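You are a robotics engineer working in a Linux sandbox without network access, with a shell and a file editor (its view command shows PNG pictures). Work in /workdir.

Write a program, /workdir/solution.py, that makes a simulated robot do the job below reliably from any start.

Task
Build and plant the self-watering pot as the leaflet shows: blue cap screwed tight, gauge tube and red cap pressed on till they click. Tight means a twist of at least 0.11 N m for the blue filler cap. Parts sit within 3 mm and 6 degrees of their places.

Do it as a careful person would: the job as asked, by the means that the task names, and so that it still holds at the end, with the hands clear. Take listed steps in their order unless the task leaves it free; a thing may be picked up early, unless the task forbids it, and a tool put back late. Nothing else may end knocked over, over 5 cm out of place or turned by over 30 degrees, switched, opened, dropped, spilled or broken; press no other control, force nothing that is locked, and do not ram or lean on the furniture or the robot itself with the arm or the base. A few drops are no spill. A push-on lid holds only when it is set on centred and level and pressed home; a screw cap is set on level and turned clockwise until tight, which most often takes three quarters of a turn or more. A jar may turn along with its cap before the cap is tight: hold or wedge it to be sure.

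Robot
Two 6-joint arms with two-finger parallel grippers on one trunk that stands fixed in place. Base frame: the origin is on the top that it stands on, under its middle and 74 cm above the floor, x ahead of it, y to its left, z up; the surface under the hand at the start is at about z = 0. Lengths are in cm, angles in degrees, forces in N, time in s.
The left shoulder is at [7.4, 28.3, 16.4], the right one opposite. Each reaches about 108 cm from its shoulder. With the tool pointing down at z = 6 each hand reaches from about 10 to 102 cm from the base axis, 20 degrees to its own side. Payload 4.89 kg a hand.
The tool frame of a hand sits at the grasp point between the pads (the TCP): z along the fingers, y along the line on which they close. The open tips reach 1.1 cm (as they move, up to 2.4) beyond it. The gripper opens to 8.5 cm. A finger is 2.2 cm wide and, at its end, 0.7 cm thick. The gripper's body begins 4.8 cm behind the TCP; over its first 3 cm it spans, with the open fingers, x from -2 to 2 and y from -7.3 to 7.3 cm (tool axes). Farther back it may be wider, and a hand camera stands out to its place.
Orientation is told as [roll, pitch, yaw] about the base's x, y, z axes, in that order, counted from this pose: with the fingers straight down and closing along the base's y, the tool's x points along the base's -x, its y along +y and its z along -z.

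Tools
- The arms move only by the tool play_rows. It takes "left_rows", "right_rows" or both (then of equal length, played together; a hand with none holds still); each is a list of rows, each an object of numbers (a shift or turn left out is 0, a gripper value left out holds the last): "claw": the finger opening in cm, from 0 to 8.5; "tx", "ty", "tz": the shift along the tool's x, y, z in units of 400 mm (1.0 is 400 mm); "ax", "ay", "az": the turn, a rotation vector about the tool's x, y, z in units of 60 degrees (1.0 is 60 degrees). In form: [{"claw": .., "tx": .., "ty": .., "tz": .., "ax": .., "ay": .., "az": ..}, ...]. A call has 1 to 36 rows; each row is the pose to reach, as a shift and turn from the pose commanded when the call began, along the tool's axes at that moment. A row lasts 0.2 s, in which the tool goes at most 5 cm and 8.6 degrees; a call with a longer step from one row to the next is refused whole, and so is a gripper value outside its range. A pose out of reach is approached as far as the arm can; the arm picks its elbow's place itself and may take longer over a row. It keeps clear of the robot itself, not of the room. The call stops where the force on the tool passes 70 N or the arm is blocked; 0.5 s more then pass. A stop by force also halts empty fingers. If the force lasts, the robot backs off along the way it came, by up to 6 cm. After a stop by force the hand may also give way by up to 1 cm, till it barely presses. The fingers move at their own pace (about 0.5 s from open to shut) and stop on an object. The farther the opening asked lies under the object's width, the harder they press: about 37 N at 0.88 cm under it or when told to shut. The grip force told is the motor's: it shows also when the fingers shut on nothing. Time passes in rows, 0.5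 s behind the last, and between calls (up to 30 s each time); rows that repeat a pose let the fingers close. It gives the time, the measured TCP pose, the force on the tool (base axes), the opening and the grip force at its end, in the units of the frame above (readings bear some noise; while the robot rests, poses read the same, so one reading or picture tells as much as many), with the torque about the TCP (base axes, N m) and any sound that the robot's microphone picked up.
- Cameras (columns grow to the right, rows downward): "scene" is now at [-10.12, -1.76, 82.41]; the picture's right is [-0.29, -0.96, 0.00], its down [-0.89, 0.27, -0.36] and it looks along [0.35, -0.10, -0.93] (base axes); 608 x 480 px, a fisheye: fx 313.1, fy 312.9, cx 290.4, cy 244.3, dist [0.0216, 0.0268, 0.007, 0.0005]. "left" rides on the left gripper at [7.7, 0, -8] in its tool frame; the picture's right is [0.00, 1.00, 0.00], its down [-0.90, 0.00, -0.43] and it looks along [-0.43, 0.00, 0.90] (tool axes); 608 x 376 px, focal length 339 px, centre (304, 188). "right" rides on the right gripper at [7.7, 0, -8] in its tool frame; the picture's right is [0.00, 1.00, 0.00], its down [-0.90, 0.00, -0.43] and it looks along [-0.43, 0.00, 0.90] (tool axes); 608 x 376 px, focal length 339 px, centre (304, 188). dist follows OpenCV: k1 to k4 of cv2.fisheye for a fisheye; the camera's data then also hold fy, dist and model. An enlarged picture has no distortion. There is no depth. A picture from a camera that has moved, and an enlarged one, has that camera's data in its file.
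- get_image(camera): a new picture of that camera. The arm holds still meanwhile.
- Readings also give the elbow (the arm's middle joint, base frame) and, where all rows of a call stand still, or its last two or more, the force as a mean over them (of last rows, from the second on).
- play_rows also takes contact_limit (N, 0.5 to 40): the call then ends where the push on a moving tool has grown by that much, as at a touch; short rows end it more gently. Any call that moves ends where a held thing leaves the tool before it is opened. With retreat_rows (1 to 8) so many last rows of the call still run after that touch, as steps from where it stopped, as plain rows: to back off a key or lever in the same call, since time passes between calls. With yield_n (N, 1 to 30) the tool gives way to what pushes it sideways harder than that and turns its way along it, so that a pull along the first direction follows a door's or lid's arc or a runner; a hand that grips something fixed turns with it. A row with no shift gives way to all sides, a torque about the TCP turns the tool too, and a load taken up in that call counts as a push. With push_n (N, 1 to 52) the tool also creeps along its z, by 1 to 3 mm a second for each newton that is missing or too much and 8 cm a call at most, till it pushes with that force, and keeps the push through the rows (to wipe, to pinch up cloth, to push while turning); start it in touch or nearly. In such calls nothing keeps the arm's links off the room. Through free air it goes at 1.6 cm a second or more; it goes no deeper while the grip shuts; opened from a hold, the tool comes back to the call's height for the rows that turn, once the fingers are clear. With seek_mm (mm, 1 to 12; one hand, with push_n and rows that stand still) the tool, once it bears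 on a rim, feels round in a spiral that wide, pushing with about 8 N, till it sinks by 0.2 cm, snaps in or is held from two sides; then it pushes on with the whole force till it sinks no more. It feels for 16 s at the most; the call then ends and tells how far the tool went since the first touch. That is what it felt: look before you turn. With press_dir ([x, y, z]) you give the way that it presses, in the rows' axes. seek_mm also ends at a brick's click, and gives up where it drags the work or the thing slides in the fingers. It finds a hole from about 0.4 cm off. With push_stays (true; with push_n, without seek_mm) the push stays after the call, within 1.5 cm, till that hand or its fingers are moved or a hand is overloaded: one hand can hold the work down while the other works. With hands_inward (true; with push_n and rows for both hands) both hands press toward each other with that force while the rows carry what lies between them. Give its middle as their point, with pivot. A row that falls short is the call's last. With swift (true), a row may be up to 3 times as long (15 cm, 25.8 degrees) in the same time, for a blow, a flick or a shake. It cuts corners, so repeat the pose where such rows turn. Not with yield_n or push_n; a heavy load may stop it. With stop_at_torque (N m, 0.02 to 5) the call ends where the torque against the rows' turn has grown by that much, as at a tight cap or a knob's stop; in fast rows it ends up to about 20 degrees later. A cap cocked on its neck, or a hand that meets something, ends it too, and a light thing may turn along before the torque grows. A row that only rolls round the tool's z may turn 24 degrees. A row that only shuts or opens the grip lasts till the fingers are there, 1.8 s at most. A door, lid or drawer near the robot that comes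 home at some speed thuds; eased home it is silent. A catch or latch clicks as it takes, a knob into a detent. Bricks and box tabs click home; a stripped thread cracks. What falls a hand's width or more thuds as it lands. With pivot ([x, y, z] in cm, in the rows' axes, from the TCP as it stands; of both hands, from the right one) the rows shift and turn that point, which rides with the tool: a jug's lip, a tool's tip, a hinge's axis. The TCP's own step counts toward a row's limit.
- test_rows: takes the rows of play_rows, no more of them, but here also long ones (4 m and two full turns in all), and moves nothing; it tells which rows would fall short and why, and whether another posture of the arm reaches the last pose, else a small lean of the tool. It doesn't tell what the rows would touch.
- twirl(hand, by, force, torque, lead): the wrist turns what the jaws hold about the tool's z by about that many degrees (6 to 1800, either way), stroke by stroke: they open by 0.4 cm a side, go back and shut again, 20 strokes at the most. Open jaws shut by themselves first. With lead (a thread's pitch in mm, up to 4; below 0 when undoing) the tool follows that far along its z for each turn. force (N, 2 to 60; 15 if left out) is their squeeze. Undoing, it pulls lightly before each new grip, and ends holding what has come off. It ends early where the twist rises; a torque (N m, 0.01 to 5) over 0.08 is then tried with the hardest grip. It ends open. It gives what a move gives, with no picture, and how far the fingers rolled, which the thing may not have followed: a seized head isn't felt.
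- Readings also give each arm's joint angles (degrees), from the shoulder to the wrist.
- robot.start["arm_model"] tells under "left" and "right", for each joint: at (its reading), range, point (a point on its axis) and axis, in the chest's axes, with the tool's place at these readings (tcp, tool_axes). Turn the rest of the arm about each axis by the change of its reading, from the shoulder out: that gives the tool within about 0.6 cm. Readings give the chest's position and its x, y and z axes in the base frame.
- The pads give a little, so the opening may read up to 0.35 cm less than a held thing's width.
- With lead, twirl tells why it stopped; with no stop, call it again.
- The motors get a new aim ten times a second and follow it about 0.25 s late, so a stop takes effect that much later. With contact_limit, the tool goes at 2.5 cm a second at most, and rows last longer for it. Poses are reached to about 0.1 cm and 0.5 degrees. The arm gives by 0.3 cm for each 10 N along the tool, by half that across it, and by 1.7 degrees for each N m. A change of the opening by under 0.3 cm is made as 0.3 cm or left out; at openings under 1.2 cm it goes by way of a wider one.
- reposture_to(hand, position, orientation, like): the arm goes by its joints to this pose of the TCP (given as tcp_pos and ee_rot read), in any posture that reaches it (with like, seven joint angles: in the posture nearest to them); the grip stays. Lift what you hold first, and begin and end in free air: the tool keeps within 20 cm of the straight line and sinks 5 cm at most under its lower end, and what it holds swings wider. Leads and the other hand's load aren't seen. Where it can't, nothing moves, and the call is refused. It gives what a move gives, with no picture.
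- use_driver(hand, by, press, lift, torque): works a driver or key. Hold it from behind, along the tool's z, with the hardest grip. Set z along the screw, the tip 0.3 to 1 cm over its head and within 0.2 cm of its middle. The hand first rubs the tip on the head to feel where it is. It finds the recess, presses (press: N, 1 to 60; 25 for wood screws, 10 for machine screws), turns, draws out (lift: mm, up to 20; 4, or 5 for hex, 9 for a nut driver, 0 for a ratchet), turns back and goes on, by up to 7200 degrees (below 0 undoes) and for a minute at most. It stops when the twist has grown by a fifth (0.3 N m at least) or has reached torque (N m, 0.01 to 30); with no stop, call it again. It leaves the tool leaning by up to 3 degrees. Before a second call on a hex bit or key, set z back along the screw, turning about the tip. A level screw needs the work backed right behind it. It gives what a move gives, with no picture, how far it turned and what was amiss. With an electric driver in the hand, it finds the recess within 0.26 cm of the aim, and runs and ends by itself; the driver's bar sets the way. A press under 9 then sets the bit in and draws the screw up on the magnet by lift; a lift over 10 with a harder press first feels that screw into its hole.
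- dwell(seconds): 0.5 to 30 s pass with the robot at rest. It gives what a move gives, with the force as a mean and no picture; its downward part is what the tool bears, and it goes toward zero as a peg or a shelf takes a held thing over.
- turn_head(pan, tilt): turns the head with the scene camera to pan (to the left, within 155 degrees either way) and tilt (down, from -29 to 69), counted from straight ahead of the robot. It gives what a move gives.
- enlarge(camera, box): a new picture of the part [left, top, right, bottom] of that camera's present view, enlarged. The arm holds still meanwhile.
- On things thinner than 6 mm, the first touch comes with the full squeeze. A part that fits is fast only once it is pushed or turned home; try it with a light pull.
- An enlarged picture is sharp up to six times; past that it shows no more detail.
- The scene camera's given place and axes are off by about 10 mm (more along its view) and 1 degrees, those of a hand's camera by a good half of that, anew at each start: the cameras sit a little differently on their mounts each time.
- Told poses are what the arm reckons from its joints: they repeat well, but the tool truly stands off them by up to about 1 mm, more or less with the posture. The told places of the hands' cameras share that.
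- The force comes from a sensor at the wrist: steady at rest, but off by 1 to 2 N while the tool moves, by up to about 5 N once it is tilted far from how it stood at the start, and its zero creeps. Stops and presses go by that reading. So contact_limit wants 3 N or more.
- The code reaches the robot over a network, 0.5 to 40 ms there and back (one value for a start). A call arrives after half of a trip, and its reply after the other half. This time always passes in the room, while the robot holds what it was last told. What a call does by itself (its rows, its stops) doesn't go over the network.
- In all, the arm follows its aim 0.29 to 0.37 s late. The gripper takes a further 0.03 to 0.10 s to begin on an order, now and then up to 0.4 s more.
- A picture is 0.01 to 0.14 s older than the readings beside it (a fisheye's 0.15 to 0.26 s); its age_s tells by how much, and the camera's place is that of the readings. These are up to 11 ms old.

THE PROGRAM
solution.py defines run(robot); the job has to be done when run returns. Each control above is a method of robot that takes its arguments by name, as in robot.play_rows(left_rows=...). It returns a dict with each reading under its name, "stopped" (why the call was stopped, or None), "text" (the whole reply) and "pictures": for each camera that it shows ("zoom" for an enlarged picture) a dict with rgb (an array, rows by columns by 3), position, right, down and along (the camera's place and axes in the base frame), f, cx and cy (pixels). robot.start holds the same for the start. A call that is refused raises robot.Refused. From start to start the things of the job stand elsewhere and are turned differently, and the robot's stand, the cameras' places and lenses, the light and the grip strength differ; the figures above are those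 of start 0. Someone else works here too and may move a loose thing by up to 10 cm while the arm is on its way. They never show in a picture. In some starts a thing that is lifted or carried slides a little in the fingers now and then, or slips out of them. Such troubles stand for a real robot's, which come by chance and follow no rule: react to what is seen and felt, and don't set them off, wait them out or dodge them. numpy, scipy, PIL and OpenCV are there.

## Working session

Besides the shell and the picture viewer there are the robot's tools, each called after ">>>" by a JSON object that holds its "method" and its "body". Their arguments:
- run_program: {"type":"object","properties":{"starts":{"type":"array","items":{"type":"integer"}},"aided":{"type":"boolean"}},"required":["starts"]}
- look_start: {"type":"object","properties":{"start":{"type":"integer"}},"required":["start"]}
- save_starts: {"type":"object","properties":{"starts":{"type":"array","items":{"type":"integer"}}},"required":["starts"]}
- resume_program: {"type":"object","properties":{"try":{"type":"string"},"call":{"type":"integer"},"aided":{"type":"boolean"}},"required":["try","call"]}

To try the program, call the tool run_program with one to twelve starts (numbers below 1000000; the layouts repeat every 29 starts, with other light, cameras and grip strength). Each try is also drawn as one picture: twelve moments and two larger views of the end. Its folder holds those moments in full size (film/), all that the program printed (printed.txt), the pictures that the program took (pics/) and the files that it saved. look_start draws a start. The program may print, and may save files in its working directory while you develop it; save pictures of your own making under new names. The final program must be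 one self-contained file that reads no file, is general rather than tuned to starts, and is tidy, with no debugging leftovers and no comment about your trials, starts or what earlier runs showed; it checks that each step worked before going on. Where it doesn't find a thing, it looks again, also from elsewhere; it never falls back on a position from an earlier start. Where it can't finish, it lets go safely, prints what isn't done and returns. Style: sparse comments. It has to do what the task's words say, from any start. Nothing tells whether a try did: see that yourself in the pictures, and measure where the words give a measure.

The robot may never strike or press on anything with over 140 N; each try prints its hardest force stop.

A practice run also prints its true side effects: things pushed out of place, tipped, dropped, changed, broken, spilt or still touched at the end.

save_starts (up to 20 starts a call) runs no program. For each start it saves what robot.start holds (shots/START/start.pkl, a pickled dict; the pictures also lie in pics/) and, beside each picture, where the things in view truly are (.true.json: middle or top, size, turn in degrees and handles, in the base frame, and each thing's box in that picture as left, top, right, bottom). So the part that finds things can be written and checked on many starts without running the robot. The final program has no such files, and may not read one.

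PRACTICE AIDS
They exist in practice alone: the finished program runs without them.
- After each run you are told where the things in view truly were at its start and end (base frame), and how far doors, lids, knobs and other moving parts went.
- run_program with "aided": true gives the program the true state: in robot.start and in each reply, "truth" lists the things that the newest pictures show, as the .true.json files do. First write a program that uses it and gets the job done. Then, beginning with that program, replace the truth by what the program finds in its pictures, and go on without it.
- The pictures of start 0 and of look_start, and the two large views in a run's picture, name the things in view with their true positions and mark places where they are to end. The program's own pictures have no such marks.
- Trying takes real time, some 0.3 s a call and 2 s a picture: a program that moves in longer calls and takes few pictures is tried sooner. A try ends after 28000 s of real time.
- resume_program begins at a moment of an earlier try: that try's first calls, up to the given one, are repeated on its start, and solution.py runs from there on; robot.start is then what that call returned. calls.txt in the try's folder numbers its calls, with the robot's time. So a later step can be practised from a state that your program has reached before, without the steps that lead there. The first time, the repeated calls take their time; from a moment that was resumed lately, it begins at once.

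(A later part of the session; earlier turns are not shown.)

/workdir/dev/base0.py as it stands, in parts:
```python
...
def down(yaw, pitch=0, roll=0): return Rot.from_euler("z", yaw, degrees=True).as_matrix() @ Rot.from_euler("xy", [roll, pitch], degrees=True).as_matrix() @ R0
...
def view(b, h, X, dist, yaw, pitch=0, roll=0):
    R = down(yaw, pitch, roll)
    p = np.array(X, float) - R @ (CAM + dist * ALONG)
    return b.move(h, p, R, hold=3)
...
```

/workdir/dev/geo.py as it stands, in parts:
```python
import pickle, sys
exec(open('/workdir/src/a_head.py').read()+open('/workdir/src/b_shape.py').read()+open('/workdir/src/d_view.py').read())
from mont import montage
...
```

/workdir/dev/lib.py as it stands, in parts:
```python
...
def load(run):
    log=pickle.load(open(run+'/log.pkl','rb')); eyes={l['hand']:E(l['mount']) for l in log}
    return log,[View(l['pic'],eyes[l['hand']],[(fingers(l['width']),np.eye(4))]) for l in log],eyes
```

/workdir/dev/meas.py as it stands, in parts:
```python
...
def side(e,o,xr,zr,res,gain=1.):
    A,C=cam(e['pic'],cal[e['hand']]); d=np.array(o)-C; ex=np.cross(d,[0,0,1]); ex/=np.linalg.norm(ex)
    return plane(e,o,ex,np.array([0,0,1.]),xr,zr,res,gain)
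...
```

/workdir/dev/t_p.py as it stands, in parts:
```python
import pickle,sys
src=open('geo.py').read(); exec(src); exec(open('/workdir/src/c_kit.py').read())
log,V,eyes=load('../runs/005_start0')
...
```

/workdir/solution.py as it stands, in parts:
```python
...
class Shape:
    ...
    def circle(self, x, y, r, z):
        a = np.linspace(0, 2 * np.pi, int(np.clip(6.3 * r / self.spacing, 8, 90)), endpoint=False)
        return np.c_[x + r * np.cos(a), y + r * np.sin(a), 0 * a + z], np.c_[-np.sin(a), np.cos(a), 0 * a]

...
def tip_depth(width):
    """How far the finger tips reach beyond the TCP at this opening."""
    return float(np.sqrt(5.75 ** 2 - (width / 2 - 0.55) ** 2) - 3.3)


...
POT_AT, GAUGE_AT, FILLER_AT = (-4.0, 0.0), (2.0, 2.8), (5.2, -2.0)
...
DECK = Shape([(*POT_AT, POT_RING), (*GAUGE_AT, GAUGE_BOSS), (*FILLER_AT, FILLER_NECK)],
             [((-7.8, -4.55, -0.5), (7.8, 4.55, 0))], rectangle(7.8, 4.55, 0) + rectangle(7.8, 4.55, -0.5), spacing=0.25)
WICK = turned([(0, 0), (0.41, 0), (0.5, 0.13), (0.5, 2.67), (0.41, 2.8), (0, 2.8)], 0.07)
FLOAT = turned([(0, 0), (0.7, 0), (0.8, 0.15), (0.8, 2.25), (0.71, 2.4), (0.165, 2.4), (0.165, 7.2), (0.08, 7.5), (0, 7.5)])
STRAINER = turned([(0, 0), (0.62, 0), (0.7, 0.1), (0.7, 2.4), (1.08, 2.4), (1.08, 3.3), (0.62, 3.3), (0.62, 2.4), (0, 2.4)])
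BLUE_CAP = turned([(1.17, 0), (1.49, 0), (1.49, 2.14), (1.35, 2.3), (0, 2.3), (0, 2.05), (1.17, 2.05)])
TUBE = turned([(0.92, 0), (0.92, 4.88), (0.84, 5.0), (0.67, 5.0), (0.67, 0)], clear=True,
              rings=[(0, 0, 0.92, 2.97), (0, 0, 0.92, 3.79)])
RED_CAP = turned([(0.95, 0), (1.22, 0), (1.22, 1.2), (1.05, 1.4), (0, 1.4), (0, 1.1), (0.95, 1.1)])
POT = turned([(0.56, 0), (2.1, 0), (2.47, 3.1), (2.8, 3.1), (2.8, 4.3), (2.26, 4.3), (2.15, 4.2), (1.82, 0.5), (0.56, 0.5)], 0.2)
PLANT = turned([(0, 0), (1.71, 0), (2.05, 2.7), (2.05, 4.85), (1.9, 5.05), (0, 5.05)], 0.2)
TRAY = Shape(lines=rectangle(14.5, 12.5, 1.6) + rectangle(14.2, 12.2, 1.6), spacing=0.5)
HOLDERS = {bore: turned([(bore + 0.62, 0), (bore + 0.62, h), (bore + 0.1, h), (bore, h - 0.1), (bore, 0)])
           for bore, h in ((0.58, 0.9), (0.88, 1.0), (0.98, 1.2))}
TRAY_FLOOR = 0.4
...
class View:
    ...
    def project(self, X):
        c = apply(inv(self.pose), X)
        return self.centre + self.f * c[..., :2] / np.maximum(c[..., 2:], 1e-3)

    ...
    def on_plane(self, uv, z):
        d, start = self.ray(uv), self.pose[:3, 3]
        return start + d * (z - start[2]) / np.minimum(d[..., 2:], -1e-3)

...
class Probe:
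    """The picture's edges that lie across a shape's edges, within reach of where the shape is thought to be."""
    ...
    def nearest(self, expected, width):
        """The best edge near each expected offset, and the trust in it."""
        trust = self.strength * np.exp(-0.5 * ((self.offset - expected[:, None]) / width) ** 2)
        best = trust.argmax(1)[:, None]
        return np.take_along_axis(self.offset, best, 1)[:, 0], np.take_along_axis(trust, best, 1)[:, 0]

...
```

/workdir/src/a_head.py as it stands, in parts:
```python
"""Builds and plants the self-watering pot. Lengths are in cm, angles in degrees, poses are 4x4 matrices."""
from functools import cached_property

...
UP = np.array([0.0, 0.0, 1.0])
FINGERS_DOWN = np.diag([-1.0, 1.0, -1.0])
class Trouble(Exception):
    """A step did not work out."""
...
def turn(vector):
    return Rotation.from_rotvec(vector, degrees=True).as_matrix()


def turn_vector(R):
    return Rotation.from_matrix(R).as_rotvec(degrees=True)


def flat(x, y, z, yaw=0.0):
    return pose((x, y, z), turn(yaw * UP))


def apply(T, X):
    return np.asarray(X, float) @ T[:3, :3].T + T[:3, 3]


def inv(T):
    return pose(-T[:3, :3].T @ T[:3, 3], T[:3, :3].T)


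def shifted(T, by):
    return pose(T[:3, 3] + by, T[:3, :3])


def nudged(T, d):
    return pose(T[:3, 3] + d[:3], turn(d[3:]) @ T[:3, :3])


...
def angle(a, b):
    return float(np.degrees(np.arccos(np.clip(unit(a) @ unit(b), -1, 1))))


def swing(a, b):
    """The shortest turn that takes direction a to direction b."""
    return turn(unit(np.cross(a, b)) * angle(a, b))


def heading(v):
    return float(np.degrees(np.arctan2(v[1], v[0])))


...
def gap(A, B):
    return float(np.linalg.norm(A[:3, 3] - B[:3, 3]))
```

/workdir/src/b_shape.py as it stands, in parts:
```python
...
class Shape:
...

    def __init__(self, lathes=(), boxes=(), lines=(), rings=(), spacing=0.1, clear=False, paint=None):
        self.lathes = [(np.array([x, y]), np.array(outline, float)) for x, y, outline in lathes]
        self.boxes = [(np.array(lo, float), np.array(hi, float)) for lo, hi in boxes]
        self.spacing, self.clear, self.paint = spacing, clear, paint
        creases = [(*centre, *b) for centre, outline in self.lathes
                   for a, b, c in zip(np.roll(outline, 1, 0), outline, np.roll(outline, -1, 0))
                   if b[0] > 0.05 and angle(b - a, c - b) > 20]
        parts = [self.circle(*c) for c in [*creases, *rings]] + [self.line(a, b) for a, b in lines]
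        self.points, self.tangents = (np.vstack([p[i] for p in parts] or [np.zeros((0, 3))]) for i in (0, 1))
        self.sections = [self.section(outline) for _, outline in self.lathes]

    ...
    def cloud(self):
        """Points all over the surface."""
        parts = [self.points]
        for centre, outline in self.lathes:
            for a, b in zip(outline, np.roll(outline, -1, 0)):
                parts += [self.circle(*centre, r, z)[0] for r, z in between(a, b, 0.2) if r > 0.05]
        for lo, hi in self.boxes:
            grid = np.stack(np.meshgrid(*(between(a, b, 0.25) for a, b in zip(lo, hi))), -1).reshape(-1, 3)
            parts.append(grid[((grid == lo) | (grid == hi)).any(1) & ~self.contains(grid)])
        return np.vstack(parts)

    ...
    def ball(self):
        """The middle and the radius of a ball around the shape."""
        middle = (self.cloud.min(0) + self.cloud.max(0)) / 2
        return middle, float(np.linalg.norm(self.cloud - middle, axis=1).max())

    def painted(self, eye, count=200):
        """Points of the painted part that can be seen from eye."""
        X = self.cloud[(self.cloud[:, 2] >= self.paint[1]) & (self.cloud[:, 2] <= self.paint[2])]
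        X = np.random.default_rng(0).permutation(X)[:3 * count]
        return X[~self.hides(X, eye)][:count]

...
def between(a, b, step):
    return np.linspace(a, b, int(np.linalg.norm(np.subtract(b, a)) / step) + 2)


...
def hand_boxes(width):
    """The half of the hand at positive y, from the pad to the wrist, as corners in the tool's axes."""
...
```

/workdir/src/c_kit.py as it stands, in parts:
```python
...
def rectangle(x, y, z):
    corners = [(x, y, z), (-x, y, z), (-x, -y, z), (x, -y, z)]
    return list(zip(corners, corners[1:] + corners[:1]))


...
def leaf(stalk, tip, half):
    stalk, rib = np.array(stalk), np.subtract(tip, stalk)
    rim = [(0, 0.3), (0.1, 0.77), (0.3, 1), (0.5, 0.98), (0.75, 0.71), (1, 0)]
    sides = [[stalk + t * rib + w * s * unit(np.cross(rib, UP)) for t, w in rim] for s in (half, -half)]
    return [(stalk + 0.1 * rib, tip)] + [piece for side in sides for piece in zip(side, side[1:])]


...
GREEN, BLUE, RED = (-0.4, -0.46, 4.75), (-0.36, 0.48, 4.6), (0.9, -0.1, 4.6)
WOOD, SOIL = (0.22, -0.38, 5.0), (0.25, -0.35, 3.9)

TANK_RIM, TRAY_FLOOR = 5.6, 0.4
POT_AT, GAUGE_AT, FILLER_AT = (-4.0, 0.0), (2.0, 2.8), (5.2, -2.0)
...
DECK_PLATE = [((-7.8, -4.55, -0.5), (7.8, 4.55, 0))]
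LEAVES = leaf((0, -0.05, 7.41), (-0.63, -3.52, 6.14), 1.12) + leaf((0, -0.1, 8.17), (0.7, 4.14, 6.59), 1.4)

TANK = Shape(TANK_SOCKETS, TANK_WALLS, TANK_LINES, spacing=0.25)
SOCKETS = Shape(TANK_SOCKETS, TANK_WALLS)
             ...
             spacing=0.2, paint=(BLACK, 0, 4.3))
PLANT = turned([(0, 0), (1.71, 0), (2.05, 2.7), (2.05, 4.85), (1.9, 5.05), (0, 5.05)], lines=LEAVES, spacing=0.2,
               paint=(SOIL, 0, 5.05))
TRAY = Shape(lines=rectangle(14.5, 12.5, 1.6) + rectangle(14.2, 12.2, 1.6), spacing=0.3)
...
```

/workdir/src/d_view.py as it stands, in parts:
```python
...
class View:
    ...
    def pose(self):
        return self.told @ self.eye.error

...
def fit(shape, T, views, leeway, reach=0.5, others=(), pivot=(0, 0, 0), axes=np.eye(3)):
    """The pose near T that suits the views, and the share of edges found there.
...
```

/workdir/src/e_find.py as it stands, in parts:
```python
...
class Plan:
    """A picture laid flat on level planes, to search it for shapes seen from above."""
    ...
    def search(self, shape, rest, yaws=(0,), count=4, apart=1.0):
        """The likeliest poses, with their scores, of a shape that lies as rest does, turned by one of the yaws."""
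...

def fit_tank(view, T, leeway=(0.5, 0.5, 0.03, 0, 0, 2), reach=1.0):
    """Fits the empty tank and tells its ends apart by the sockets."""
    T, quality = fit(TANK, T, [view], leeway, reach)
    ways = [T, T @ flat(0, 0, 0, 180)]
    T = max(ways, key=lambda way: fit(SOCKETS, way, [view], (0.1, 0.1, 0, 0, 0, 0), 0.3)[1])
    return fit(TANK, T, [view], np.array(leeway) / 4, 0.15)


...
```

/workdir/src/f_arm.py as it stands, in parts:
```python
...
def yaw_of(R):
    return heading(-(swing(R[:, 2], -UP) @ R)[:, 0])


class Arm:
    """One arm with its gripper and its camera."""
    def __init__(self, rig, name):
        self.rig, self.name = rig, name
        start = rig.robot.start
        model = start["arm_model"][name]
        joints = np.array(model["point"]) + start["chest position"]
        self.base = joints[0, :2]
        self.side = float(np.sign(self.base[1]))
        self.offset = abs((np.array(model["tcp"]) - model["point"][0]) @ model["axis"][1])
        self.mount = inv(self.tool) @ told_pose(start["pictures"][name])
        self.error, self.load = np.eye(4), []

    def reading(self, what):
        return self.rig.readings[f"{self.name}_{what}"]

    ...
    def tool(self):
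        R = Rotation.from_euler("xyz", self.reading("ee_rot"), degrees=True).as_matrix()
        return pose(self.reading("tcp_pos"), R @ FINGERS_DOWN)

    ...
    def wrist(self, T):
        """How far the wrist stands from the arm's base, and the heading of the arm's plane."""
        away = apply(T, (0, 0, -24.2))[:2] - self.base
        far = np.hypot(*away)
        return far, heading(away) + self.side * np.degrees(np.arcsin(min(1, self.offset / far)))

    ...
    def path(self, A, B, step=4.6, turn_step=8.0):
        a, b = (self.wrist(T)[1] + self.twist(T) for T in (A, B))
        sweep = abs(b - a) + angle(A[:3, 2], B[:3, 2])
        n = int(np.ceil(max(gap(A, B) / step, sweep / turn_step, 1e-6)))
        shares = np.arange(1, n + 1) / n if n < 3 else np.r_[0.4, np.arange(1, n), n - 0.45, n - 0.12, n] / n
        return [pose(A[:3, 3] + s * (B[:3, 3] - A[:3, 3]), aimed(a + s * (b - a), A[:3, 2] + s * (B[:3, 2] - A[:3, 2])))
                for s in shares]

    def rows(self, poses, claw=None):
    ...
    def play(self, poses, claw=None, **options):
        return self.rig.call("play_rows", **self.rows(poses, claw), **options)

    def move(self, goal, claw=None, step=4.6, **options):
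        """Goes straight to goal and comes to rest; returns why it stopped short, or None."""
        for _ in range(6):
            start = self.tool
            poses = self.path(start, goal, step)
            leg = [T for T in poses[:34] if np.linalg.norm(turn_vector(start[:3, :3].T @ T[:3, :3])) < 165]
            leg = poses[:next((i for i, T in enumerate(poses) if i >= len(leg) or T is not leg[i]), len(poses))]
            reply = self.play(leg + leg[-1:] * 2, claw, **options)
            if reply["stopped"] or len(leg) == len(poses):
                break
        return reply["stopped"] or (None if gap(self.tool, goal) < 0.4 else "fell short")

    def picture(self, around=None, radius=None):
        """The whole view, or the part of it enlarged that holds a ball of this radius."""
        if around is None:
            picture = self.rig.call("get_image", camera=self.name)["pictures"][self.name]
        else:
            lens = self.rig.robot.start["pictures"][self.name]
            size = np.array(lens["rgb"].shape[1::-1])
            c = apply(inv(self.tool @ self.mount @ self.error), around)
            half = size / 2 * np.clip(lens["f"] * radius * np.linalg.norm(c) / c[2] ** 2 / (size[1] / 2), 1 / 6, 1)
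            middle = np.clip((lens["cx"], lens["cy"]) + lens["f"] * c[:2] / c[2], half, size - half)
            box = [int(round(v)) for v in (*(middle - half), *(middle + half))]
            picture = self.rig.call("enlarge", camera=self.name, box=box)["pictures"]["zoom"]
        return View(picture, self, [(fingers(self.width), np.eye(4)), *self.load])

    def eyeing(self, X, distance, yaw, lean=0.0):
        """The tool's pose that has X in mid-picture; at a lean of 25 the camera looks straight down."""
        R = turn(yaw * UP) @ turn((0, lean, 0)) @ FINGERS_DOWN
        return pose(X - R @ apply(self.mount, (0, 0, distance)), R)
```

```bash
cd /workdir; python3 - <<'E'
s=open('src/b_shape.py').read()
s=s.replace("rings=(), spacing=0.1, clear=False, paint=None):","rings=(), skin=(), spacing=0.1, clear=False, paint=None):")
s=s.replace("self.spacing, self.clear, self.paint = spacing, clear, paint","self.skin, self.spacing, self.clear, self.paint = skin, spacing, clear, paint")
s=s.replace("        parts = [self.points]\n        for centre, outline in self.lathes:\n            for a, b in zip(outline, np.roll","        parts = [self.points, *self.skin]\n        for centre, outline in self.lathes:\n            for a, b in zip(outline, np.roll")
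open('src/b_shape.py','w').write(s)
s=open('src/c_kit.py').read()
s=s.replace("WOOD, SOIL = (0.22, -0.38, 5.0), (0.25, -0.35, 3.9)","WOOD, LEAF = (0.22, -0.38, 5.0), (-0.1, -0.18, 4.2)")
s=s.replace('''LEAVES = leaf((0, -0.05, 7.41), (-0.63, -3.52, 6.14), 1.12) + leaf((0, -0.1, 8.17), (0.7, 4.14, 6.59), 1.4)
''','''LEAVES = [((0, -0.05, 7.41), (-0.63, -3.52, 6.14), 1.12), ((0, -0.1, 8.17), (0.7, 4.14, 6.59), 1.4)]
''')
s=s.replace('''(0, 5.05)], lines=LEAVES, spacing=0.2,
               paint=(SOIL, 0, 5.05))''','''(0, 5.05)], spacing=0.2, paint=(LEAF, 5.2, 9),
               lines=[line for blade in LEAVES for line in leaf(*blade)],
               skin=[between(*line, 0.2) for stalk, tip, half in LEAVES for share in (0.25, 0.5, 0.75)
                     for line in leaf(stalk, tip, share * half)[1:]])''')
open('src/c_kit.py','w').write(s)

s=open('src/e_find.py').read()
i=s.index('def fit_tank')
s=s[:i]+'''def tank_in(view, yaws=range(0, 180, 3), inside=(SOCKETS, np.eye(4))):
    """The tank's pose and the quality of the fit; what is inside tells its ends apart."""
    loose = np.array([0.3, 0.3, 0.3, 0.7, 0.7, 1.5])
    starts = Plan(view, 0.25).search(TANK, np.eye(4), yaws, 2, 4)
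    T = max((fit(TANK, T, [view], loose, 0.8) for _, T in starts), key=lambda found: found[1])[0]
    shape, within = inside
    T = max((T, T @ flat(0, 0, 0, 180)), key=lambda way: fit(shape, way @ within, [view], (0.1, 0.1, 0, 0, 0, 0), 0.3)[1])
    return fit(TANK, T, [view], loose / 2, 0.15, [(shape, T @ within)])


def level(T, z=None):
    """The upright pose nearest to T."""
    return flat(*T[:2, 3], T[2, 3] if z is None else z, heading(T[:3, 0]))


def camera_error(views, tanks):
    """How a camera truly sits on its mount, where the tank stands, and the misfit, from the tank's pose in each view."""
    marks = np.array([a for a, _ in rectangle(8.3, 5, TANK_RIM)] + [(*POT_AT, 1.7), (*GAUGE_AT, 1.8)])
    seen = [apply(inv(view.pose) @ tank, marks) for view, tank in zip(views, tanks)]

    def unpack(x):
        return pose(x[:3], turn(x[3:6])), nudged(level(tanks[0], 0), np.r_[x[6:8], 0, 0, 0, x[8]])

    def misfit(x):
        error, T = unpack(x)
        expected = [apply(inv(view.told @ error) @ T, marks) for view in views]
        return np.ravel([(a[:, :2] / a[:, 2:] - b[:, :2] / b[:, 2:]) * b[:, 2:] for a, b in zip(expected, seen)])

    solved = least_squares(lambda x: np.r_[misfit(x), 0.03 * x[:6]], np.zeros(9))
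    return *unpack(solved.x), float(np.abs(misfit(solved.x)).max())
'''
open('src/e_find.py','w').write(s)

s=open('src/f_arm.py').read()
i=s.index('    def move(')
j=s.index('    def picture(')
s=s[:i]+'''    def move(self, goal, claw=None, step=4.6, **options):
        """Goes straight to goal and comes to rest; returns why it stopped short, or None."""
        for _ in range(8):
            poses = self.path(self.tool, goal, step)
            turned_far = [np.linalg.norm(turn_vector(self.tool[:3, :3].T @ T[:3, :3])) > 165 for T in poses[:34]]
            leg = poses[:(turned_far + [True]).index(True)]
            reply = self.play(leg + leg[-1:] * 2, claw, **options)
            if reply["stopped"] or len(leg) == len(poses):
                break
        return reply["stopped"] or (None if gap(self.tool, goal) < 0.4 else "out of reach")

    def go(self, goal, claw=None, **options):
        stopped = self.move(goal, claw, **options)
        if stopped:
            raise Trouble(f"the {self.name} hand did not get there ({stopped})")

    def grip(self, width):
        self.play([self.tool] * 3, width)

    def reaches(self, T):
        text = self.rig.call("test_rows", **self.rows(self.path(self.tool, T, 15, 25)))["text"]
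        return "every row is in reach" in text

'''+s[j:]
s=s.replace('''    def eyeing(self, X, distance, yaw, lean=0.0):
        """The tool's pose that has X in mid-picture; at a lean of 25 the camera looks straight down."""
        R = turn(yaw * UP) @ turn((0, lean, 0)) @ FINGERS_DOWN
        return pose(X - R @ apply(self.mount, (0, 0, distance)), R)''','''    def eyeing(self, X, distance, yaw, lean=25.0, aside=0.0):
        """The tool's pose that has X in mid-picture, or aside of it; at a lean of 25 the camera looks straight down."""
        R = turn(yaw * UP) @ turn((0, lean, 0)) @ FINGERS_DOWN
        return pose(X - R @ apply(self.mount, (aside, 0, distance)), R)


class Rig:
    """The robot with its latest readings."""

    def __init__(self, robot):
        self.robot, self.readings = robot, robot.start
        self.arms = [Arm(self, "left"), Arm(self, "right")]

    def call(self, name, **arguments):
        try:
            reply = getattr(self.robot, name)(**arguments)
        except self.robot.Refused as refusal:
            raise Trouble(f"{name} was refused ({refusal})") from refusal
        if "left_tcp_pos" in reply:
            self.readings = reply
        return reply''')
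open('src/f_arm.py','w').write(s)
E
grep -n "def path" -A9 src/f_arm.py | head -12; python3 - <<'E'
import pickle
s=pickle.load(open('/workdir/shots/0/start.pkl','rb')); print(s.keys())
E
```

```text
50:    def path(self, A, B, step=4.6, turn_step=8.0):
51-        a, b = (self.wrist(T)[1] + self.twist(T) for T in (A, B))
52-        sweep = abs(b - a) + angle(A[:3, 2], B[:3, 2])
53-        n = int(np.ceil(max(gap(A, B) / step, sweep / turn_step, 1e-6)))
54-        shares = np.arange(1, n + 1) / n if n < 3 else np.r_[0.4, np.arange(1, n), n - 0.45, n - 0.12, n] / n
55-        return [pose(A[:3, 3] + s * (B[:3, 3] - A[:3, 3]), aimed(a + s * (b - a), A[:3, 2] + s * (B[:3, 2] - A[:3, 2])))
56-                for s in shares]
57-
58-    def rows(self, poses, claw=None):
59-        rows, back = [], inv(self.tool)
dict_keys(['stopped', 'text', 'time', 'left_tcp_pos', 'left_ee_rot', 'left_contact_force', 'left_moment', 'left_width', 'left_grasp_force', 'left_joint angles', 'left_elbow', 'right_tcp_pos', 'right_ee_rot', 'right_contact_force', 'right_moment', 'right_width', 'right_grasp_force', 'right_joint angles', 'right_elbow', 'chest position', 'chest axes', 'head pan, tilt', 'pictures', 'arm_model'])
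```

```bash
cd /workdir; cat > src/g_scene.py <<'E'


# ---------------------------------------------------------------- what stands where

class Part:
    """A piece of the kit, its seat on its base, and how to hold it.

    entries are the heights over the seat at which it has to pass a narrow place. The jaws take it across
    width, between the heights of zone, and reach no lower than lowest.
    """

    def __init__(self, name, shape, base=None, seat=(0, 0, 0), entries=(), width=0.0, zone=(0, 0), lowest=0.0,
                 grip_at=(0, 0), keyed=False):
        self.name, self.shape, self.base, self.seat, self.entries = name, shape, base, pose(seat), entries
        self.width, self.zone, self.lowest, self.keyed = width, zone, lowest, keyed
        self.axis = np.array([*grip_at, 0.0])
        self.pose, self.placed = None, False

    def spun(self, yaw):
        """A turn about the axis that the jaws close on."""
        return flat(*self.axis, yaw) @ pose(-self.axis)


class Scene:
    """The parts and the furniture, as far as they have been seen."""

    def __init__(self):
        tank = self.tank = Part("tank", TANK)
        wick = Part("wick", WICK, tank, (*POT_AT, 0.6), [1.1], 1.0, (0.15, 2.65), 1.35)
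        bob = Part("float", FLOAT, tank, (*GAUGE_AT, 0.6), [1.2], 0.33, (2.6, 7.2), 5.2)
        deck = self.deck = Part("deck", DECK, tank, (0, 0, 5.0), [3.6, 1.1], 5.8, (0, 1.1), 0.2, POT_AT, keyed=True)
        strainer = Part("strainer", STRAINER, deck, (*FILLER_AT, -1.2), [2.4], 2.16, (2.4, 3.3), 2.55)
        blue = self.blue = Part("blue cap", BLUE_CAP, deck, (*FILLER_AT, 0.05), [2.1], 2.98, (0, 2.14), 0.75)
        tube = self.tube = Part("gauge tube", TUBE, deck, (*GAUGE_AT, 0), [3.1, 0.95], 1.84, (0, 4.88), 2.6)
        red = self.red = Part("red cap", RED_CAP, tube, (0, 0, 3.9), [1.1], 2.44, (0, 1.2), 0.2)
        pot = Part("inner pot", POT, deck, (*POT_AT, -2.0), [3.1], 5.6, (3.1, 4.3), 3.3)
        plant = self.plant = Part("plant", PLANT, pot, (0, 0, 0.5), [3.8], 4.1, (2.7, 4.85), 4.0, keyed=True)
        self.parts = [wick, bob, deck, strainer, blue, tube, red, pot, plant]
        self.trays, self.holders = [], []
        tank.placed = True

    def things(self, *but, near=None):
        """Shapes and poses of what can hide or obstruct something."""
        things = self.holders + [(p.shape, p.pose) for p in [self.tank, *self.parts] if p.pose is not None and p not in but]
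        return [(shape, T) for shape, T in things if near is None or gap(T, near) < shape.ball[1] + 14]

    def floor(self, X):
        height = np.zeros(np.shape(X)[:-1])
        for T in self.trays:
            height = np.where((np.abs(apply(inv(T), X)[..., :2]) < (14.4, 12.4)).all(-1), TRAY_FLOOR, height)
        return height

    def headroom(self, X):
        """The least height of points over the floor, and over the leaflet that leans back behind all things."""
        behind = [T[0, 3] + 15 for T in self.trays] + [T[0, 3] + 3 for _, T in self.things()]
        return float((X[..., 2] - np.maximum(self.floor(X), (X[..., 0] - max(behind)) * 1.4)).min())

    def skyline(self, *but):
        """The highest points of all things."""
        things = self.things(*but) + [(TRAY, T) for T in self.trays]
        return tops(np.vstack([apply(T, shape.cloud) for shape, T in things]))

    def shift_assembly(self, motion):
        for part in [self.tank, *self.parts]:
            if part.placed:
                part.pose = motion @ part.pose


def tops(X):
    X = X[np.argsort(-X[:, 2])]
    return X[np.unique(np.rint(X[:, 0] / 0.15) * 1e4 + np.rint(X[:, 1] / 0.15), return_index=True)[1]]


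# ---------------------------------------------------------------- choosing a grasp

YAWS = range(0, 360, 15)


def corners(boxes):
    X = np.array([[box[i, 0], side * box[j, 1], box[k, 2]] for box in boxes for side in (1, -1) for i, j, k in np.ndindex(2, 2, 2)])
    return X


def grasps(part):
    """Poses of the tool in the part's axes, best first, each with a cost for how poorly it holds."""
    tip, found = tip_depth(part.width), []
    pad = np.array([(x, 0, z) for x in (-1.1, 1.1) for z in (tip, tip - 3.8)])
    line = np.outer(np.arange(*part.zone, 0.02), UP)
    for lean in (0, 8, 16, 24, 32, 45, 60, 75, 90):
        for R in [turn((0, s * lean, 0)) @ FINGERS_DOWN for s in ((1, -1) if lean else (1,))]:
            for x, back in ((0, 0), (0.5, 0), (-0.5, 0), (0, 0.4), (0, 0.8), (0.8, 0), (-0.8, 0)):
                for rise in (0, 0.3, 0.7):
                    point = np.array([x, 0, tip - back])
                    G = pose((part.lowest + rise - ((pad - point) @ R.T)[:, 2].min()) * UP - R @ point, R)
                    touch = apply(inv(G), line)
                    length = 0.02 * ((np.abs(touch[:, 0]) < 1.0) & (touch[:, 2] < tip - 0.03)).sum()
                    if length > 0.4 and (lean or not back):
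                        found.append((lean / 40 + 0.8 / length + abs(x), shifted(G, part.axis)))
    return sorted(found, key=lambda grasp: grasp[0])


class Site:
    """The room around a part at one pose, for a hand that comes from above."""

    def __init__(self, scene, part, T):
        self.scene, self.part, self.pose = scene, part, T
        own = part.shape.cloud[np.hypot(*(part.shape.cloud - part.axis)[:, :2].T) > part.width / 2 + 0.03]
        X = np.vstack([scene.skyline(part), tops(apply(T, own))])
        self.cloud = X[np.hypot(*(X - apply(T, part.axis))[:, :2].T) < 16]

    def room(self, tool, spare=0.8):
        """How near the hand comes to anything while it closes from so much wider than the part."""
        both = np.array([hand_boxes(self.part.width), hand_boxes(min(8.5, self.part.width + spare))])
        boxes = np.stack([both[:, :, 0].min(0), both[:, :, 1].max(0)], 1)
        outline = apply(tool, corners(boxes))
        bottom, room = outline[:, 2].min(), min(1.0, 3 * self.scene.headroom(outline))
        X = self.cloud[self.cloud[:, 2] > bottom - 0.4]
        X = np.vstack([X, *(X[X[:, 2] - down > bottom] - down * UP for down in (0.7, 1.5, 3, 5))])
        X = apply(inv(tool), X)
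        X[:, 1] = np.abs(X[:, 1])
        for lo, hi in boxes if room > 0 else ():
            near = X[((X > lo - 1) & (X < hi + 1)).all(1)]
            outside = np.maximum(np.maximum(lo - near, near - hi), 0) * (1, 1, 3)
            room = min(room, np.linalg.norm(outside, axis=1).min(initial=1.0))
        return room

    def cost(self, arm, G):
        tool = self.pose @ G
        lean, twist = angle(tool[:3, 2], -UP), abs(arm.twist(tool))
        if arm.wrist(tool)[0] < 24.3 or twist > 160 or lean > 70:
            return np.inf
        room = self.room(tool)
        if room < 0.08:
            return np.inf
        failed = sum(gap(tool, T) < 1 and angle(tool[:3, 0], T[:3, 0]) < 40 for T in arm.failed)
        return 0.3 / room - 0.3 + (lean / 45) ** 2 + (twist / 200) ** 2 + 3 * failed

    def costs(self, arm, G):
        return np.array([self.cost(arm, self.part.spun(yaw) @ G) for yaw in YAWS])


def choose_grasp(arm, source, target):
    """The tool's pose in the part's axes that serves best to take it from source to target, or None."""
    part, options = source.part, []
    for poor, G in grasps(part):
        if len(options) >= 12 or options and poor > min(cost for cost, _ in options):
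            break
        costs = source.costs(arm, G)
        if np.isfinite(costs.min()):
            there = target.costs(arm, G)
            costs += there if part.keyed else there.min()
            if np.isfinite(costs.min()):
                options.append((poor + costs.min(), part.spun(YAWS[costs.argmin()]) @ G))
    options.sort(key=lambda option: option[0])
    return next((G for _, G in options if arm.reaches(source.pose @ G)), None)
E
cat > src/h_job.py <<'E'


# ---------------------------------------------------------------- the job

class Lost(Trouble):
    """A thing is not where it was."""


class Job:
    def __init__(self, robot):
        self.rig, self.scene = Rig(robot), Scene()
        self.arm, self.part, self.held = self.rig.arms[0], None, None

    # ------------------------------------------------------------ getting about

    def hang(self, T):
        """The corners of the hand and the points of its load, with the tool at T."""
        return apply(T, np.vstack([corners(hand_boxes(self.arm.width)),
                                   *(apply(held, shape.cloud[::7]) for shape, held in self.arm.load)]))

    def travel(self, goal, claw=None):
        """Goes to goal over the top of everything in the way."""
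        arm, start = self.arm, self.arm.tool
        height = min(start[2, 3], goal[2, 3])
        if self.scene.things():
            skyline = self.scene.skyline(self.part)
            for T in [start, *arm.path(start, goal)]:
                X = self.hang(pose((*T[:2, 3], 0), T[:3, :3]))
                low = X[X[:, 2] < X[:, 2].min() + 6]
                under = ((skyline[:, :2] > low[:, :2].min(0) - 2) & (skyline[:, :2] < low[:, :2].max(0) + 2)).all(1)
                height = max(height, skyline[under, 2].max(initial=0) + 1.5 - X[:, 2].min(), 1 - self.scene.headroom(X))
        if start[2, 3] < height - 0.3:
            arm.go(shifted(start, (height - start[2, 3]) * UP))
        if goal[2, 3] < height - 0.3:
            arm.go(shifted(goal, (height - goal[2, 3]) * UP), claw)
        arm.go(goal, claw)

    def lookout(self, y, x=34.0):
        self.travel(self.arm.eyeing(np.array([x, y, 0]), 46, 0), None if self.arm.load else 8.5)

    def use(self, arm):
        if arm is not self.arm:
            self.lookout(30 * self.arm.side)
            self.arm = arm

    # ------------------------------------------------------------ looking

    def calibrate(self):
        """Finds the tank and learns from it how this hand's camera truly sits."""
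        arm, tank = self.arm, self.scene.tank
        for y in (0, 8, -8, 0):
            self.lookout(y)
            views = [arm.picture()]
            T, quality = tank_in(views[0])
            if quality < 0.35:
                continue
            tanks, middle = [T], T[:3, 3] * (1, 1, 0) + 4.3 * UP
            for yaw, lean, distance, aside in ((-110, 0, 29, 0), (-30, 22, 26, 8), (-30, 22, 26, -8), (60, 0, 27, 0)):
                arm.go(arm.eyeing(middle, distance, arm.side * yaw, lean, aside))
                views.append(arm.picture(middle, 11))
                tanks.append(tank_in(views[-1], heading(T[:3, 0]) + np.arange(-4, 5, 2))[0])
            error, T, misfit = camera_error(views, tanks)
            if misfit < 0.12:
                arm.error, tank.pose = error, T
                return
        raise Trouble("the tank was not found")

    def examine(self, shape, T, leeway, reach, but=(), least=0.35):
        """Fits a shape in an enlarged picture; the quality also drops where the colour is wrong."""
        middle, radius = shape.ball
        view, others = self.arm.picture(apply(T, middle), radius + reach + 0.5), self.scene.things(*but, near=T)
        T, quality = fit(shape, T, [view], leeway, reach, others, middle)
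        return T, quality * min(1, view.painted(shape, T, others) / least), view

    def grounded(self, view, T, height):
        """T slid along the line of sight till its origin is this high over the floor."""
        return pose(view.on_plane(view.project(T[:3, 3]), float(self.scene.floor(T[:3, 3])) + height), T[:3, :3])

    def note_furniture(self):
        """Looks for the tray and the holders on this hand's side."""
        scene = self.scene
        self.lookout(30 * self.arm.side)
        view = self.arm.picture()
        score, T = Plan(view, 0.25).search(TRAY, np.eye(4), range(-30, 31, 2), 1)[0]
        if score > 0.5:
            scene.trays.append(fit(TRAY, T, [view], (0.2, 0.2, 0, 0, 0, 1), 0.5)[0])
        for _, T in Plan(view, 0.125).search(HOLDERS[1], flat(0, 0, TRAY_FLOOR), count=12, apart=2):
            if scene.floor(T[:3, 3]):
                self.note_holder(self.arm.picture(T[:3, 3], 3), T)

    def note_holder(self, view, T):
        fits = [(shape, *fit(shape, T, [view], (0.2, 0.2, 0, 0, 0, 0), 0.6)) for shape in HOLDERS]
        shape, T, quality = max(fits, key=lambda found: found[2])
        if quality > 0.55 and view.painted(shape, T) > 0.25 and all(gap(T, other) > 2 for _, other in self.scene.holders):
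            self.scene.holders.append((shape, T))

    def spot(self, part, view):
        """Searches one picture for a loose part and checks the likeliest places closely."""
        scene = self.scene
        if part is scene.deck:
            guesses = Plan(view, 0.25).search(DECK, flat(0, 0, 1.7), range(0, 360, 6), 3, 4)
            leeway = (0.3, 0.3, 0.6, 4, 4, 2)
        else:
            plan = Plan(view, 0.2 if part.keyed else 0.125)
            guesses = plan.search(part.shape, flat(0, 0, 0.3), range(0, 360, 10) if part.keyed else [0], 6, 1.5)
            guesses = [(score, self.grounded(view, shifted(T, 0 * UP), 0)) for score, T in guesses]
            leeway = (0.25, 0.25, 0, 0, 0, 4 * part.keyed)
        if part is scene.tube:
            guesses = [(1, T) for shape, T in scene.holders if shape is HOLDERS[-1]] + guesses
        for _, T in guesses:
            if all(gap(T, other.pose) > 1.2 for other in scene.parts if other.pose is not None and other is not part):
                T, quality, _ = self.examine(part.shape, T, leeway, 0.7, [part])
                if quality > 0.36:
                    part.pose = T
                    return True
        return False

    def survey(self, parts):
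        self.lookout(30 * self.arm.side)
        view = self.arm.picture()
        for part in parts:
            self.spot(part, view)

    def find(self, part):
        part.pose = None
        for arm in sorted(self.rig.arms, key=lambda arm: arm is not self.arm):
            self.use(arm)
            for y, x in ((30, 34), (5, 34), (40, 42), (15, 28)):
                self.lookout(y * arm.side, x)
                if self.spot(part, arm.picture()):
                    return
        raise Trouble(f"the {part.name} was not found")

    # ------------------------------------------------------------ taking

    def seat(self, part):
        return part.base.pose @ part.seat

    def refit(self, part, shift, reach):
        free = part is self.scene.deck
        T, quality, _ = self.examine(part.shape, part.pose, (shift, shift, shift * free, 4 * shift * free, 4 * shift * free,
                                                             6 * shift * part.keyed), reach, [part])
        if quality < 0.3:
            raise Lost(f"the {part.name} is not where it was")
        part.pose = T

    def take(self, part):
        scene = self.scene
        source, target = Site(scene, part, part.pose), Site(scene, part, self.seat(part))
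        for arm in sorted(self.rig.arms, key=lambda arm: -arm.side * part.pose[1, 3]):
            G = choose_grasp(arm, source, target)
            if G is not None:
                break
        else:
            raise Trouble(f"no way to grip the {part.name}")
        self.use(arm)
        spare = next((spare for spare in (2.4, 1.6) if source.room(part.pose @ G, spare) > 0.4), 0.8)
        top = apply(part.pose, part.shape.cloud)[:, 2].max()
        rise = max(3.0, top + 1.5 - self.hang(part.pose @ G)[:, 2].min() + tip_depth(part.width) - tip_depth(arm.width)) * UP
        self.travel(shifted(part.pose @ G, rise), max(part.width + spare, 1.4))
        self.refit(part, 0.3, 0.8)
        arm.go(shifted(part.pose @ G, rise))
        if arm.move(part.pose @ G, step=0.3, contact_limit=5):
            arm.failed.append(part.pose @ G)
            raise Lost(f"the hand met something on its way to the {part.name}")
        self.refit(part, 0.1, 0.3)
        arm.go(part.pose @ G)
        arm.grip(max(0, part.width - 0.9))
        if not -0.5 < arm.width - part.width < 0.25 or arm.width < 0.1:
            arm.grip(part.width + 1.2)
            raise Lost(f"the jaws missed the {part.name}")
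        self.part, self.held = part, inv(arm.tool) @ part.pose
        arm.load, part.pose = [(part.shape, self.held)], None
        arm.go(shifted(arm.tool, 1.8 * UP), step=0.6)
        self.check_hold()

    def check_hold(self, view=None, loose=1.0):
        """Measures how the part sits in the jaws."""
        arm, part = self.arm, self.part
        T = arm.tool @ self.held
        middle, radius = part.shape.ball
        view = view or arm.picture(apply(T, middle), radius + 0.8)
        view = copy(view)
        view.blockers = view.blockers[:1]
        leeway = loose * np.array([0.15, 0.08, 0.08, 0.4, 1.5, 0.7 * part.keyed])
        pivot = apply(inv(self.held), (0, 0, tip_depth(part.width) - 0.5))
        T, quality = fit(part.shape, T, [view], leeway, 0.4 * loose, self.scene.things(near=T), pivot, arm.tool[:3, :3])
        self.held = inv(view.tool) @ T
        arm.load = [(part.shape, self.held)]
        return quality

    # ------------------------------------------------------------ fitting

    def track_base(self, part, view, wide):
        """Corrects the assembly's place by what the view shows of the part's base."""
        base = part.base
        leeway = (0.4, 0.4, 0, 0, 0, 2) if wide else (0.1, 0.1, 0, 0, 0, 0.3 * (part is self.scene.deck))
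        if wide and base.base not in (None, self.scene.tank):
            base = self.scene.deck
        T, quality = fit(base.shape, base.pose, [view], leeway, 1.0 if wide else 0.3,
                         self.scene.things(base, near=base.pose), apply(inv(base.pose), self.seat(part)[:3, 3]))
        if quality < 0.25:
            raise Lost("the tank is not where it was")
        self.scene.shift_assembly(T @ inv(base.pose))

    def over_seat(self, height):
        """The tool's pose that has the held part this high over its seat, turned as little as need be."""
        part, tool = self.part, self.arm.tool
        seat = self.seat(part)
        if not part.keyed:
            R = (tool @ self.held)[:3, :3]
            seat = pose(seat[:3, 3], swing(R[:, 2], UP) @ R)
        return shifted(seat, height * UP) @ inv(self.held)

    def align(self, height):
        arm, part = self.arm, self.part
        for _ in range(3):
            middle, radius = part.shape.ball
            view = arm.picture(apply(arm.tool @ self.held, middle) - 0.8 * UP, radius + 1.6)
            self.check_hold(view)
            view.blockers[1:] = arm.load
            self.track_base(part, view, False)
            goal = self.over_seat(height)
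            close = gap(goal, arm.tool) < 0.06
            arm.go(goal)
            if close:
                break

    def bring(self):
        arm, part = self.arm, self.part
        site, G = Site(self.scene, part, self.seat(part)), inv(self.held)
        if not part.keyed:
            G = part.spun(YAWS[site.costs(arm, G).argmin()]) @ G
        self.travel(shifted(site.pose @ G, (part.entries[0] + 2.5) * UP))
        self.track_base(part, arm.picture(), True)

    def lower(self):
        arm, part = self.arm, self.part
        for entry in part.entries:
            if entry is not part.entries[0]:
                if arm.move(self.over_seat(entry + 0.4), step=0.15, contact_limit=4):
                    return
            self.align(entry + 0.4)
        arm.move(self.over_seat(-0.3), step=0.12, contact_limit=4)

    def let_go(self):
        arm, part = self.arm, self.part
        part.pose = arm.tool @ self.held
        arm.grip(max(part.width + 0.8, 1.4))
        self.part, arm.load = None, []
        top = apply(part.pose, part.shape.cloud)[:, 2].max()
        arm.go(shifted(arm.tool, max(2.5, top + 1.2 - self.hang(arm.tool)[:, 2].min()) * UP), step=1.0)

    def standoff(self, part):
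        """How high the part stands over its seat and how far it leans."""
        seat = self.seat(part)
        T, quality, _ = self.examine(part.shape, seat, (0.04, 0.04, 0.4, 1.5, 1.5, 2 * part.keyed), 0.8, [part])
        return T, quality

    def install(self, part):
        self.take(part)
        self.bring()
        self.lower()
        self.fasten(part)
        self.let_go()
        T, quality = self.standoff(part)
        part.pose, part.placed = pose(T[:3, 3], self.seat(part)[:3, :3]), True

    def prepare(self):
        scene = self.scene
        for arm in self.rig.arms:
            arm.go(shifted(arm.tool, (37 - arm.tool[2, 3]) * UP))
        for arm in self.rig.arms[::-1]:
            self.use(arm)
            self.calibrate()
            self.note_furniture()
            self.survey(sorted((p for p in scene.parts if p.pose is None), key=lambda p: p.shape.clear))
E
sed -i 's/^from functools import cached_property/from copy import copy\nfrom functools import cached_property/' src/a_head.py
sed -i 's/        self.error, self.load = np.eye(4), \[\]/        self.error, self.load, self.failed = np.eye(4), [], []/' src/f_arm.py
cat > dev/trace.py <<'E'


# dev tracing
import time as _time, os as _os, pickle as _pickle, sys as _sys
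_os.makedirs("ov", exist_ok=True)
_LOG = open("log.txt", "w"); _N = [0]; _RIG = [None]; _FITS = []
np.set_printoptions(precision=2, suppress=True, linewidth=170)
def log(*a):
    t = _RIG[0].readings["time"] if _RIG[0] else 0
    print("%6.1f" % t, *a, file=_LOG, flush=True)
_NAMES = {id(v): k for k, v in list(globals().items()) if isinstance(v, Shape)}
_NAMES.update({id(h): "H%d" % i for i, h in enumerate(HOLDERS)})
_fit = fit
def fit(shape, T, views, leeway, reach=0.5, others=(), *a, **k):
    T2, q = _fit(shape, T, views, leeway, reach, others, *a, **k)
    f = _sys._getframe(1); who = f.f_code.co_name
    if who == "examine": who = f.f_back.f_code.co_name
    if who.startswith("<") or who in ("tank_in",): return T2, q
    v = views[-1]; _N[0] += 1
    im = np.ascontiguousarray(v.rgb[..., ::-1]).copy()
    p = Probe(v, shape, T2, .1, others)
    if len(p.points):
        tr = p.nearest(np.zeros(len(p.points)), max(.025, 1.2 * p.pixel))[1]
        for (x, y), t in zip(v.project(p.points), tr):
            cv2.circle(im, (int(round(x * 16)), int(round(y * 16))), 14, (0, 255, 0) if t > .3 else (255, 0, 255), -1, cv2.LINE_AA, 4)
    name = _NAMES.get(id(shape), "?")
    cv2.putText(im, "%d %s %s q%.2f" % (_N[0], who, name, q), (4, 20), 0, .7, (0, 255, 255), 2)
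    cv2.imwrite("ov/%03d.jpg" % _N[0], im)
    d = T2[:3, 3] - T[:3, 3]; r = turn_vector(T2[:3, :3] @ T[:3, :3].T)
    if who == "check_hold": d, r = d @ v.tool[:3, :3], r @ v.tool[:3, :3]
    log("#%d" % _N[0], who, name, "q%.2f p%.2f n%d" % (q, v.painted(shape, T2, others), len(p.points)), "at", T2[:3, 3], "d", d, "r", r.round(1))
    return T2, q
_call = Rig.call
def _logged(self, name, **k):
    _RIG[0] = self
    o = _call(self, name, **k)
    if name in ("play_rows", "twirl"):
        h = k.get("hand") or ("left" if "left_rows" in k else "right")
        extra = {a: b for a, b in k.items() if not a.endswith("_rows")}
        snd = [l for l in o["text"].split("\n") if not l.startswith(("time", "left_", "right_", "chest", "head pan", "left joints", "right joints", "stopped"))]
        if extra or o["stopped"] or snd:
            log(" ", h[0], name, extra, "tcp", np.array(o[h + "_tcp_pos"]), "F", np.array(o[h + "_contact_force"]), "M", np.array(o[h + "_moment"]), "w", o[h + "_width"], (o["stopped"] or "")[:110], *snd)
    return o
Rig.call = _logged
_choose = choose_grasp
def choose_grasp(arm, source, target):
    t = _time.process_time(); G = _choose(arm, source, target)
    if G is None: log("no grasp", arm.name, source.part.name)
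    else:
        T = source.pose @ G
        log("grasp", source.part.name, arm.name, "lean %.0f yaw %.0f twist %.0f room %.2f" % (angle(T[:3, 2], -UP), yaw_of(T[:3, :3]), arm.twist(T), source.room(T)), "G", G[:3, 3], "%.1fs" % (_time.process_time() - t))
    return G
_ce = camera_error
def camera_error(v, t):
    o = _ce(v, t); log("camera", o[0][:3, 3], turn_vector(o[0][:3, :3]), "tank", o[1][:2, 3], "%.1f misfit %.3f" % (heading(o[1][:3, 0]), o[2])); return o
_grip = Arm.grip
def _g(self, w):
    _grip(self, w); log("  grip %.2f ->" % w, self.width, self.reading("grasp_force"), "F", np.array(self.reading("contact_force")))
Arm.grip = _g
E
cat > dev/build.sh <<'E'
#!/bin/bash
# build.sh [extra files...]
cd /workdir; cat src/*.py "$@" > solution.py; python3 -c "import ast;ast.parse(open('solution.py').read())" && wc -l solution.py
E
chmod +x dev/build.sh
cat > dev/x1.py <<'E'

def _fasten(self, part):
    arm = self.arm
    log("rest", part.name, "over seat %.2f" % ((arm.tool @ self.held)[2, 3] - self.seat(part)[2, 3]))
Job.fasten = _fasten
def run(robot):
    job = Job(robot)
    try:
        job.prepare()
        for part in job.scene.parts[:4]:
            log("==", part.name)
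            job.install(part)
    except Trouble as t:
        print("trouble", t); log("trouble", t)
    print("cpu %.0f" % _time.process_time())
E
dev/build.sh dev/trace.py dev/x1.py
```

```text
1172 solution.py
```

>>> {"method": "run_program", "body": {"starts": [0,1,8]}}

```text
start 0: the program ran to its end; ended at 157 s after 127 calls; force stops 0; side effects: planter deck is still touched; picture: runs/009_start0/film.png
truly, at the start (base frame, cm): pot tank middle [39.6, 7.2, 2.8], turned 155.0 degrees; yellow float middle [28.0, 32.0, 4.2], turned -90.0 degrees; grey deck middle [39.5, 25.2, 2.1], turned -97.0 degrees; green strainer middle [25.6, -31.2, 2.1], turned 73.0 degrees; black inner pot middle [40.5, -21.9, 2.6], turned -92.0 degrees; baby alocasia middle [39.5, -31.8, 4.5], turned -92.0 degrees; blue filler cap middle [24.3, -9.6, 1.2], turned -23.0 degrees; clear gauge tube middle [28.0, 25.5, 2.9], turned -90.0 degrees; red gauge cap middle [34.3, -21.1, 1.1], turned -79.0 degrees; self-watering pot leaflet middle [61.3, -2.1, 13.3], turned -88.0 degrees; teal planter tray middle [34.3, -26.7, 0.8], turned -92.0 degrees; blue planter tray middle [35.0, 32.0, 0.8], turned -90.0 degrees
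truly, at the end (base frame, cm): pot tank middle [39.6, 7.2, 2.8], turned 155.0 degrees; clay wick middle [43.3, 5.6, 2.2], turned -145.0 degrees; yellow float middle [36.7, 5.5, 4.6], turned -122.0 degrees; grey deck middle [39.8, 7.3, 11.4], turned 155.0 degrees; green strainer middle [25.6, -31.2, 2.1], turned 73.0 degrees; black inner pot middle [40.5, -21.9, 2.6], turned -92.0 degrees; baby alocasia middle [39.5, -31.8, 4.5], turned -92.0 degrees; blue filler cap middle [24.3, -9.6, 1.2], turned -23.0 degrees; clear gauge tube middle [28.0, 25.5, 2.9], turned -90.0 degrees; red gauge cap middle [34.3, -21.1, 1.1], turned -79.0 degrees; self-watering pot leaflet middle [61.3, -2.1, 13.3], turned -88.0 degrees; blue planter tray middle [35.0, 32.0, 0.8], turned -90.0 degrees; teal planter tray middle [34.3, -26.7, 0.8], turned -92.0 degrees
trouble the tank is not where it was
cpu 19

start 1: the program ran to its end; ended at 78 s after 62 calls; force stops 0; side effects: none; picture: runs/009_start1/film.png
truly, at the start (base frame, cm): pot tank middle [29.4, -0.5, 2.8], turned -120.0 degrees; yellow float middle [23.0, 32.0, 4.2], turned -90.0 degrees; grey deck middle [34.9, 24.9, 2.1], turned 40.0 degrees; green strainer middle [28.5, -39.4, 1.7], turned -143.0 degrees; black inner pot middle [36.0, -21.0, 2.6], turned -90.0 degrees; baby alocasia middle [35.3, -31.0, 4.5], turned -90.0 degrees; clear gauge tube middle [23.0, 25.5, 2.9], turned -90.0 degrees; red gauge cap middle [29.9, -22.9, 1.1], turned 128.0 degrees; self-watering pot leaflet middle [55.5, 3.0, 13.3], turned -90.0 degrees; tube plug middle [49.3, -57.0, 0.7], turned 90.0 degrees; tube plug middle [49.3, -58.9, 0.7], turned 90.0 degrees; teal planter tray middle [30.0, -26.0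, 0.8], turned -90.0 degrees; tube plug middle [49.3, -60.8, 0.7], turned 90.0 degrees; tube plug middle [49.3, -62.7, 0.7], turned 90.0 degrees; blue planter tray middle [30.0, 32.0, 0.8], turned -90.0 degrees
truly, at the end (base frame, cm): pot tank middle [29.4, -0.5, 2.8], turned -120.0 degrees; clay wick middle [23.0, 38.0, 1.8], turned -90.0 degrees; yellow float middle [23.0, 32.0, 4.2], turned -90.0 degrees; grey deck middle [34.9, 24.9, 2.1], turned 40.0 degrees; green strainer middle [28.5, -39.4, 1.7], turned -143.0 degrees; blue filler cap middle [20.2, -42.9, 1.2], turned -124.0 degrees; clear gauge tube middle [23.0, 25.5, 2.9], turned -90.0 degrees; teal planter tray middle [30.0, -26.0, 0.8], turned -90.0 degrees; self-watering pot leaflet middle [55.5, 3.0, 13.3], turned -90.0 degrees; blue planter tray middle [30.0, 32.0, 0.8], turned -90.0 degrees
trouble the wick is not where it was
cpu 17

start 8: the program ran to its end; ended at 21 s after 10 calls; force stops 0; side effects: none; picture: runs/009_start8/film.png
truly, at the start (base frame, cm): pot tank middle [37.0, 8.0, 2.8], turned 95.0 degrees; grey deck middle [49.5, 34.1, 2.3], turned 12.0 degrees; green strainer middle [32.9, -30.9, 2.1], turned -96.0 degrees; black inner pot middle [41.0, -21.0, 2.6], turned -90.0 degrees; baby alocasia middle [40.3, -31.0, 4.5], turned -90.0 degrees; blue filler cap middle [27.6, -45.8, 1.2], turned 114.0 degrees; clear gauge tube middle [28.0, 25.5, 2.9], turned -90.0 degrees; red gauge cap middle [24.3, -36.5, 1.1], turned -70.0 degrees; self-watering pot leaflet middle [60.5, 3.0, 13.3], turned -90.0 degrees; teal planter tray middle [35.0, -26.0, 0.8], turned -90.0 degrees; blue planter tray middle [35.0, 32.0, 0.8], turned -90.0 degrees
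truly, at the end (base frame, cm): pot tank middle [37.0, 8.0, 2.8], turned 95.0 degrees; clay wick middle [28.0, 38.0, 1.8], turned -90.0 degrees; yellow float middle [28.0, 32.0, 4.2], turned -90.0 degrees; grey deck middle [49.5, 34.1, 2.3], turned 12.0 degrees; black inner pot middle [41.0, -21.0, 2.6], turned -90.0 degrees; clear gauge tube middle [28.0, 25.5, 2.9], turned -90.0 degrees; blue planter tray middle [35.0, 32.0, 0.8], turned -90.0 degrees; self-watering pot leaflet middle [60.5, 3.0, 13.3], turned -90.0 degrees; blue towel middle [26.9, 57.0, 2.0], its own corners [[25.0, 57.3, 0.1], [18.5, 52.8, 1.2], [35.0, 51.6, 1.5], [41.3, 53.4, 0.1]], 21% lying open
trouble the right hand did not get there (out of reach)
cpu 3
```

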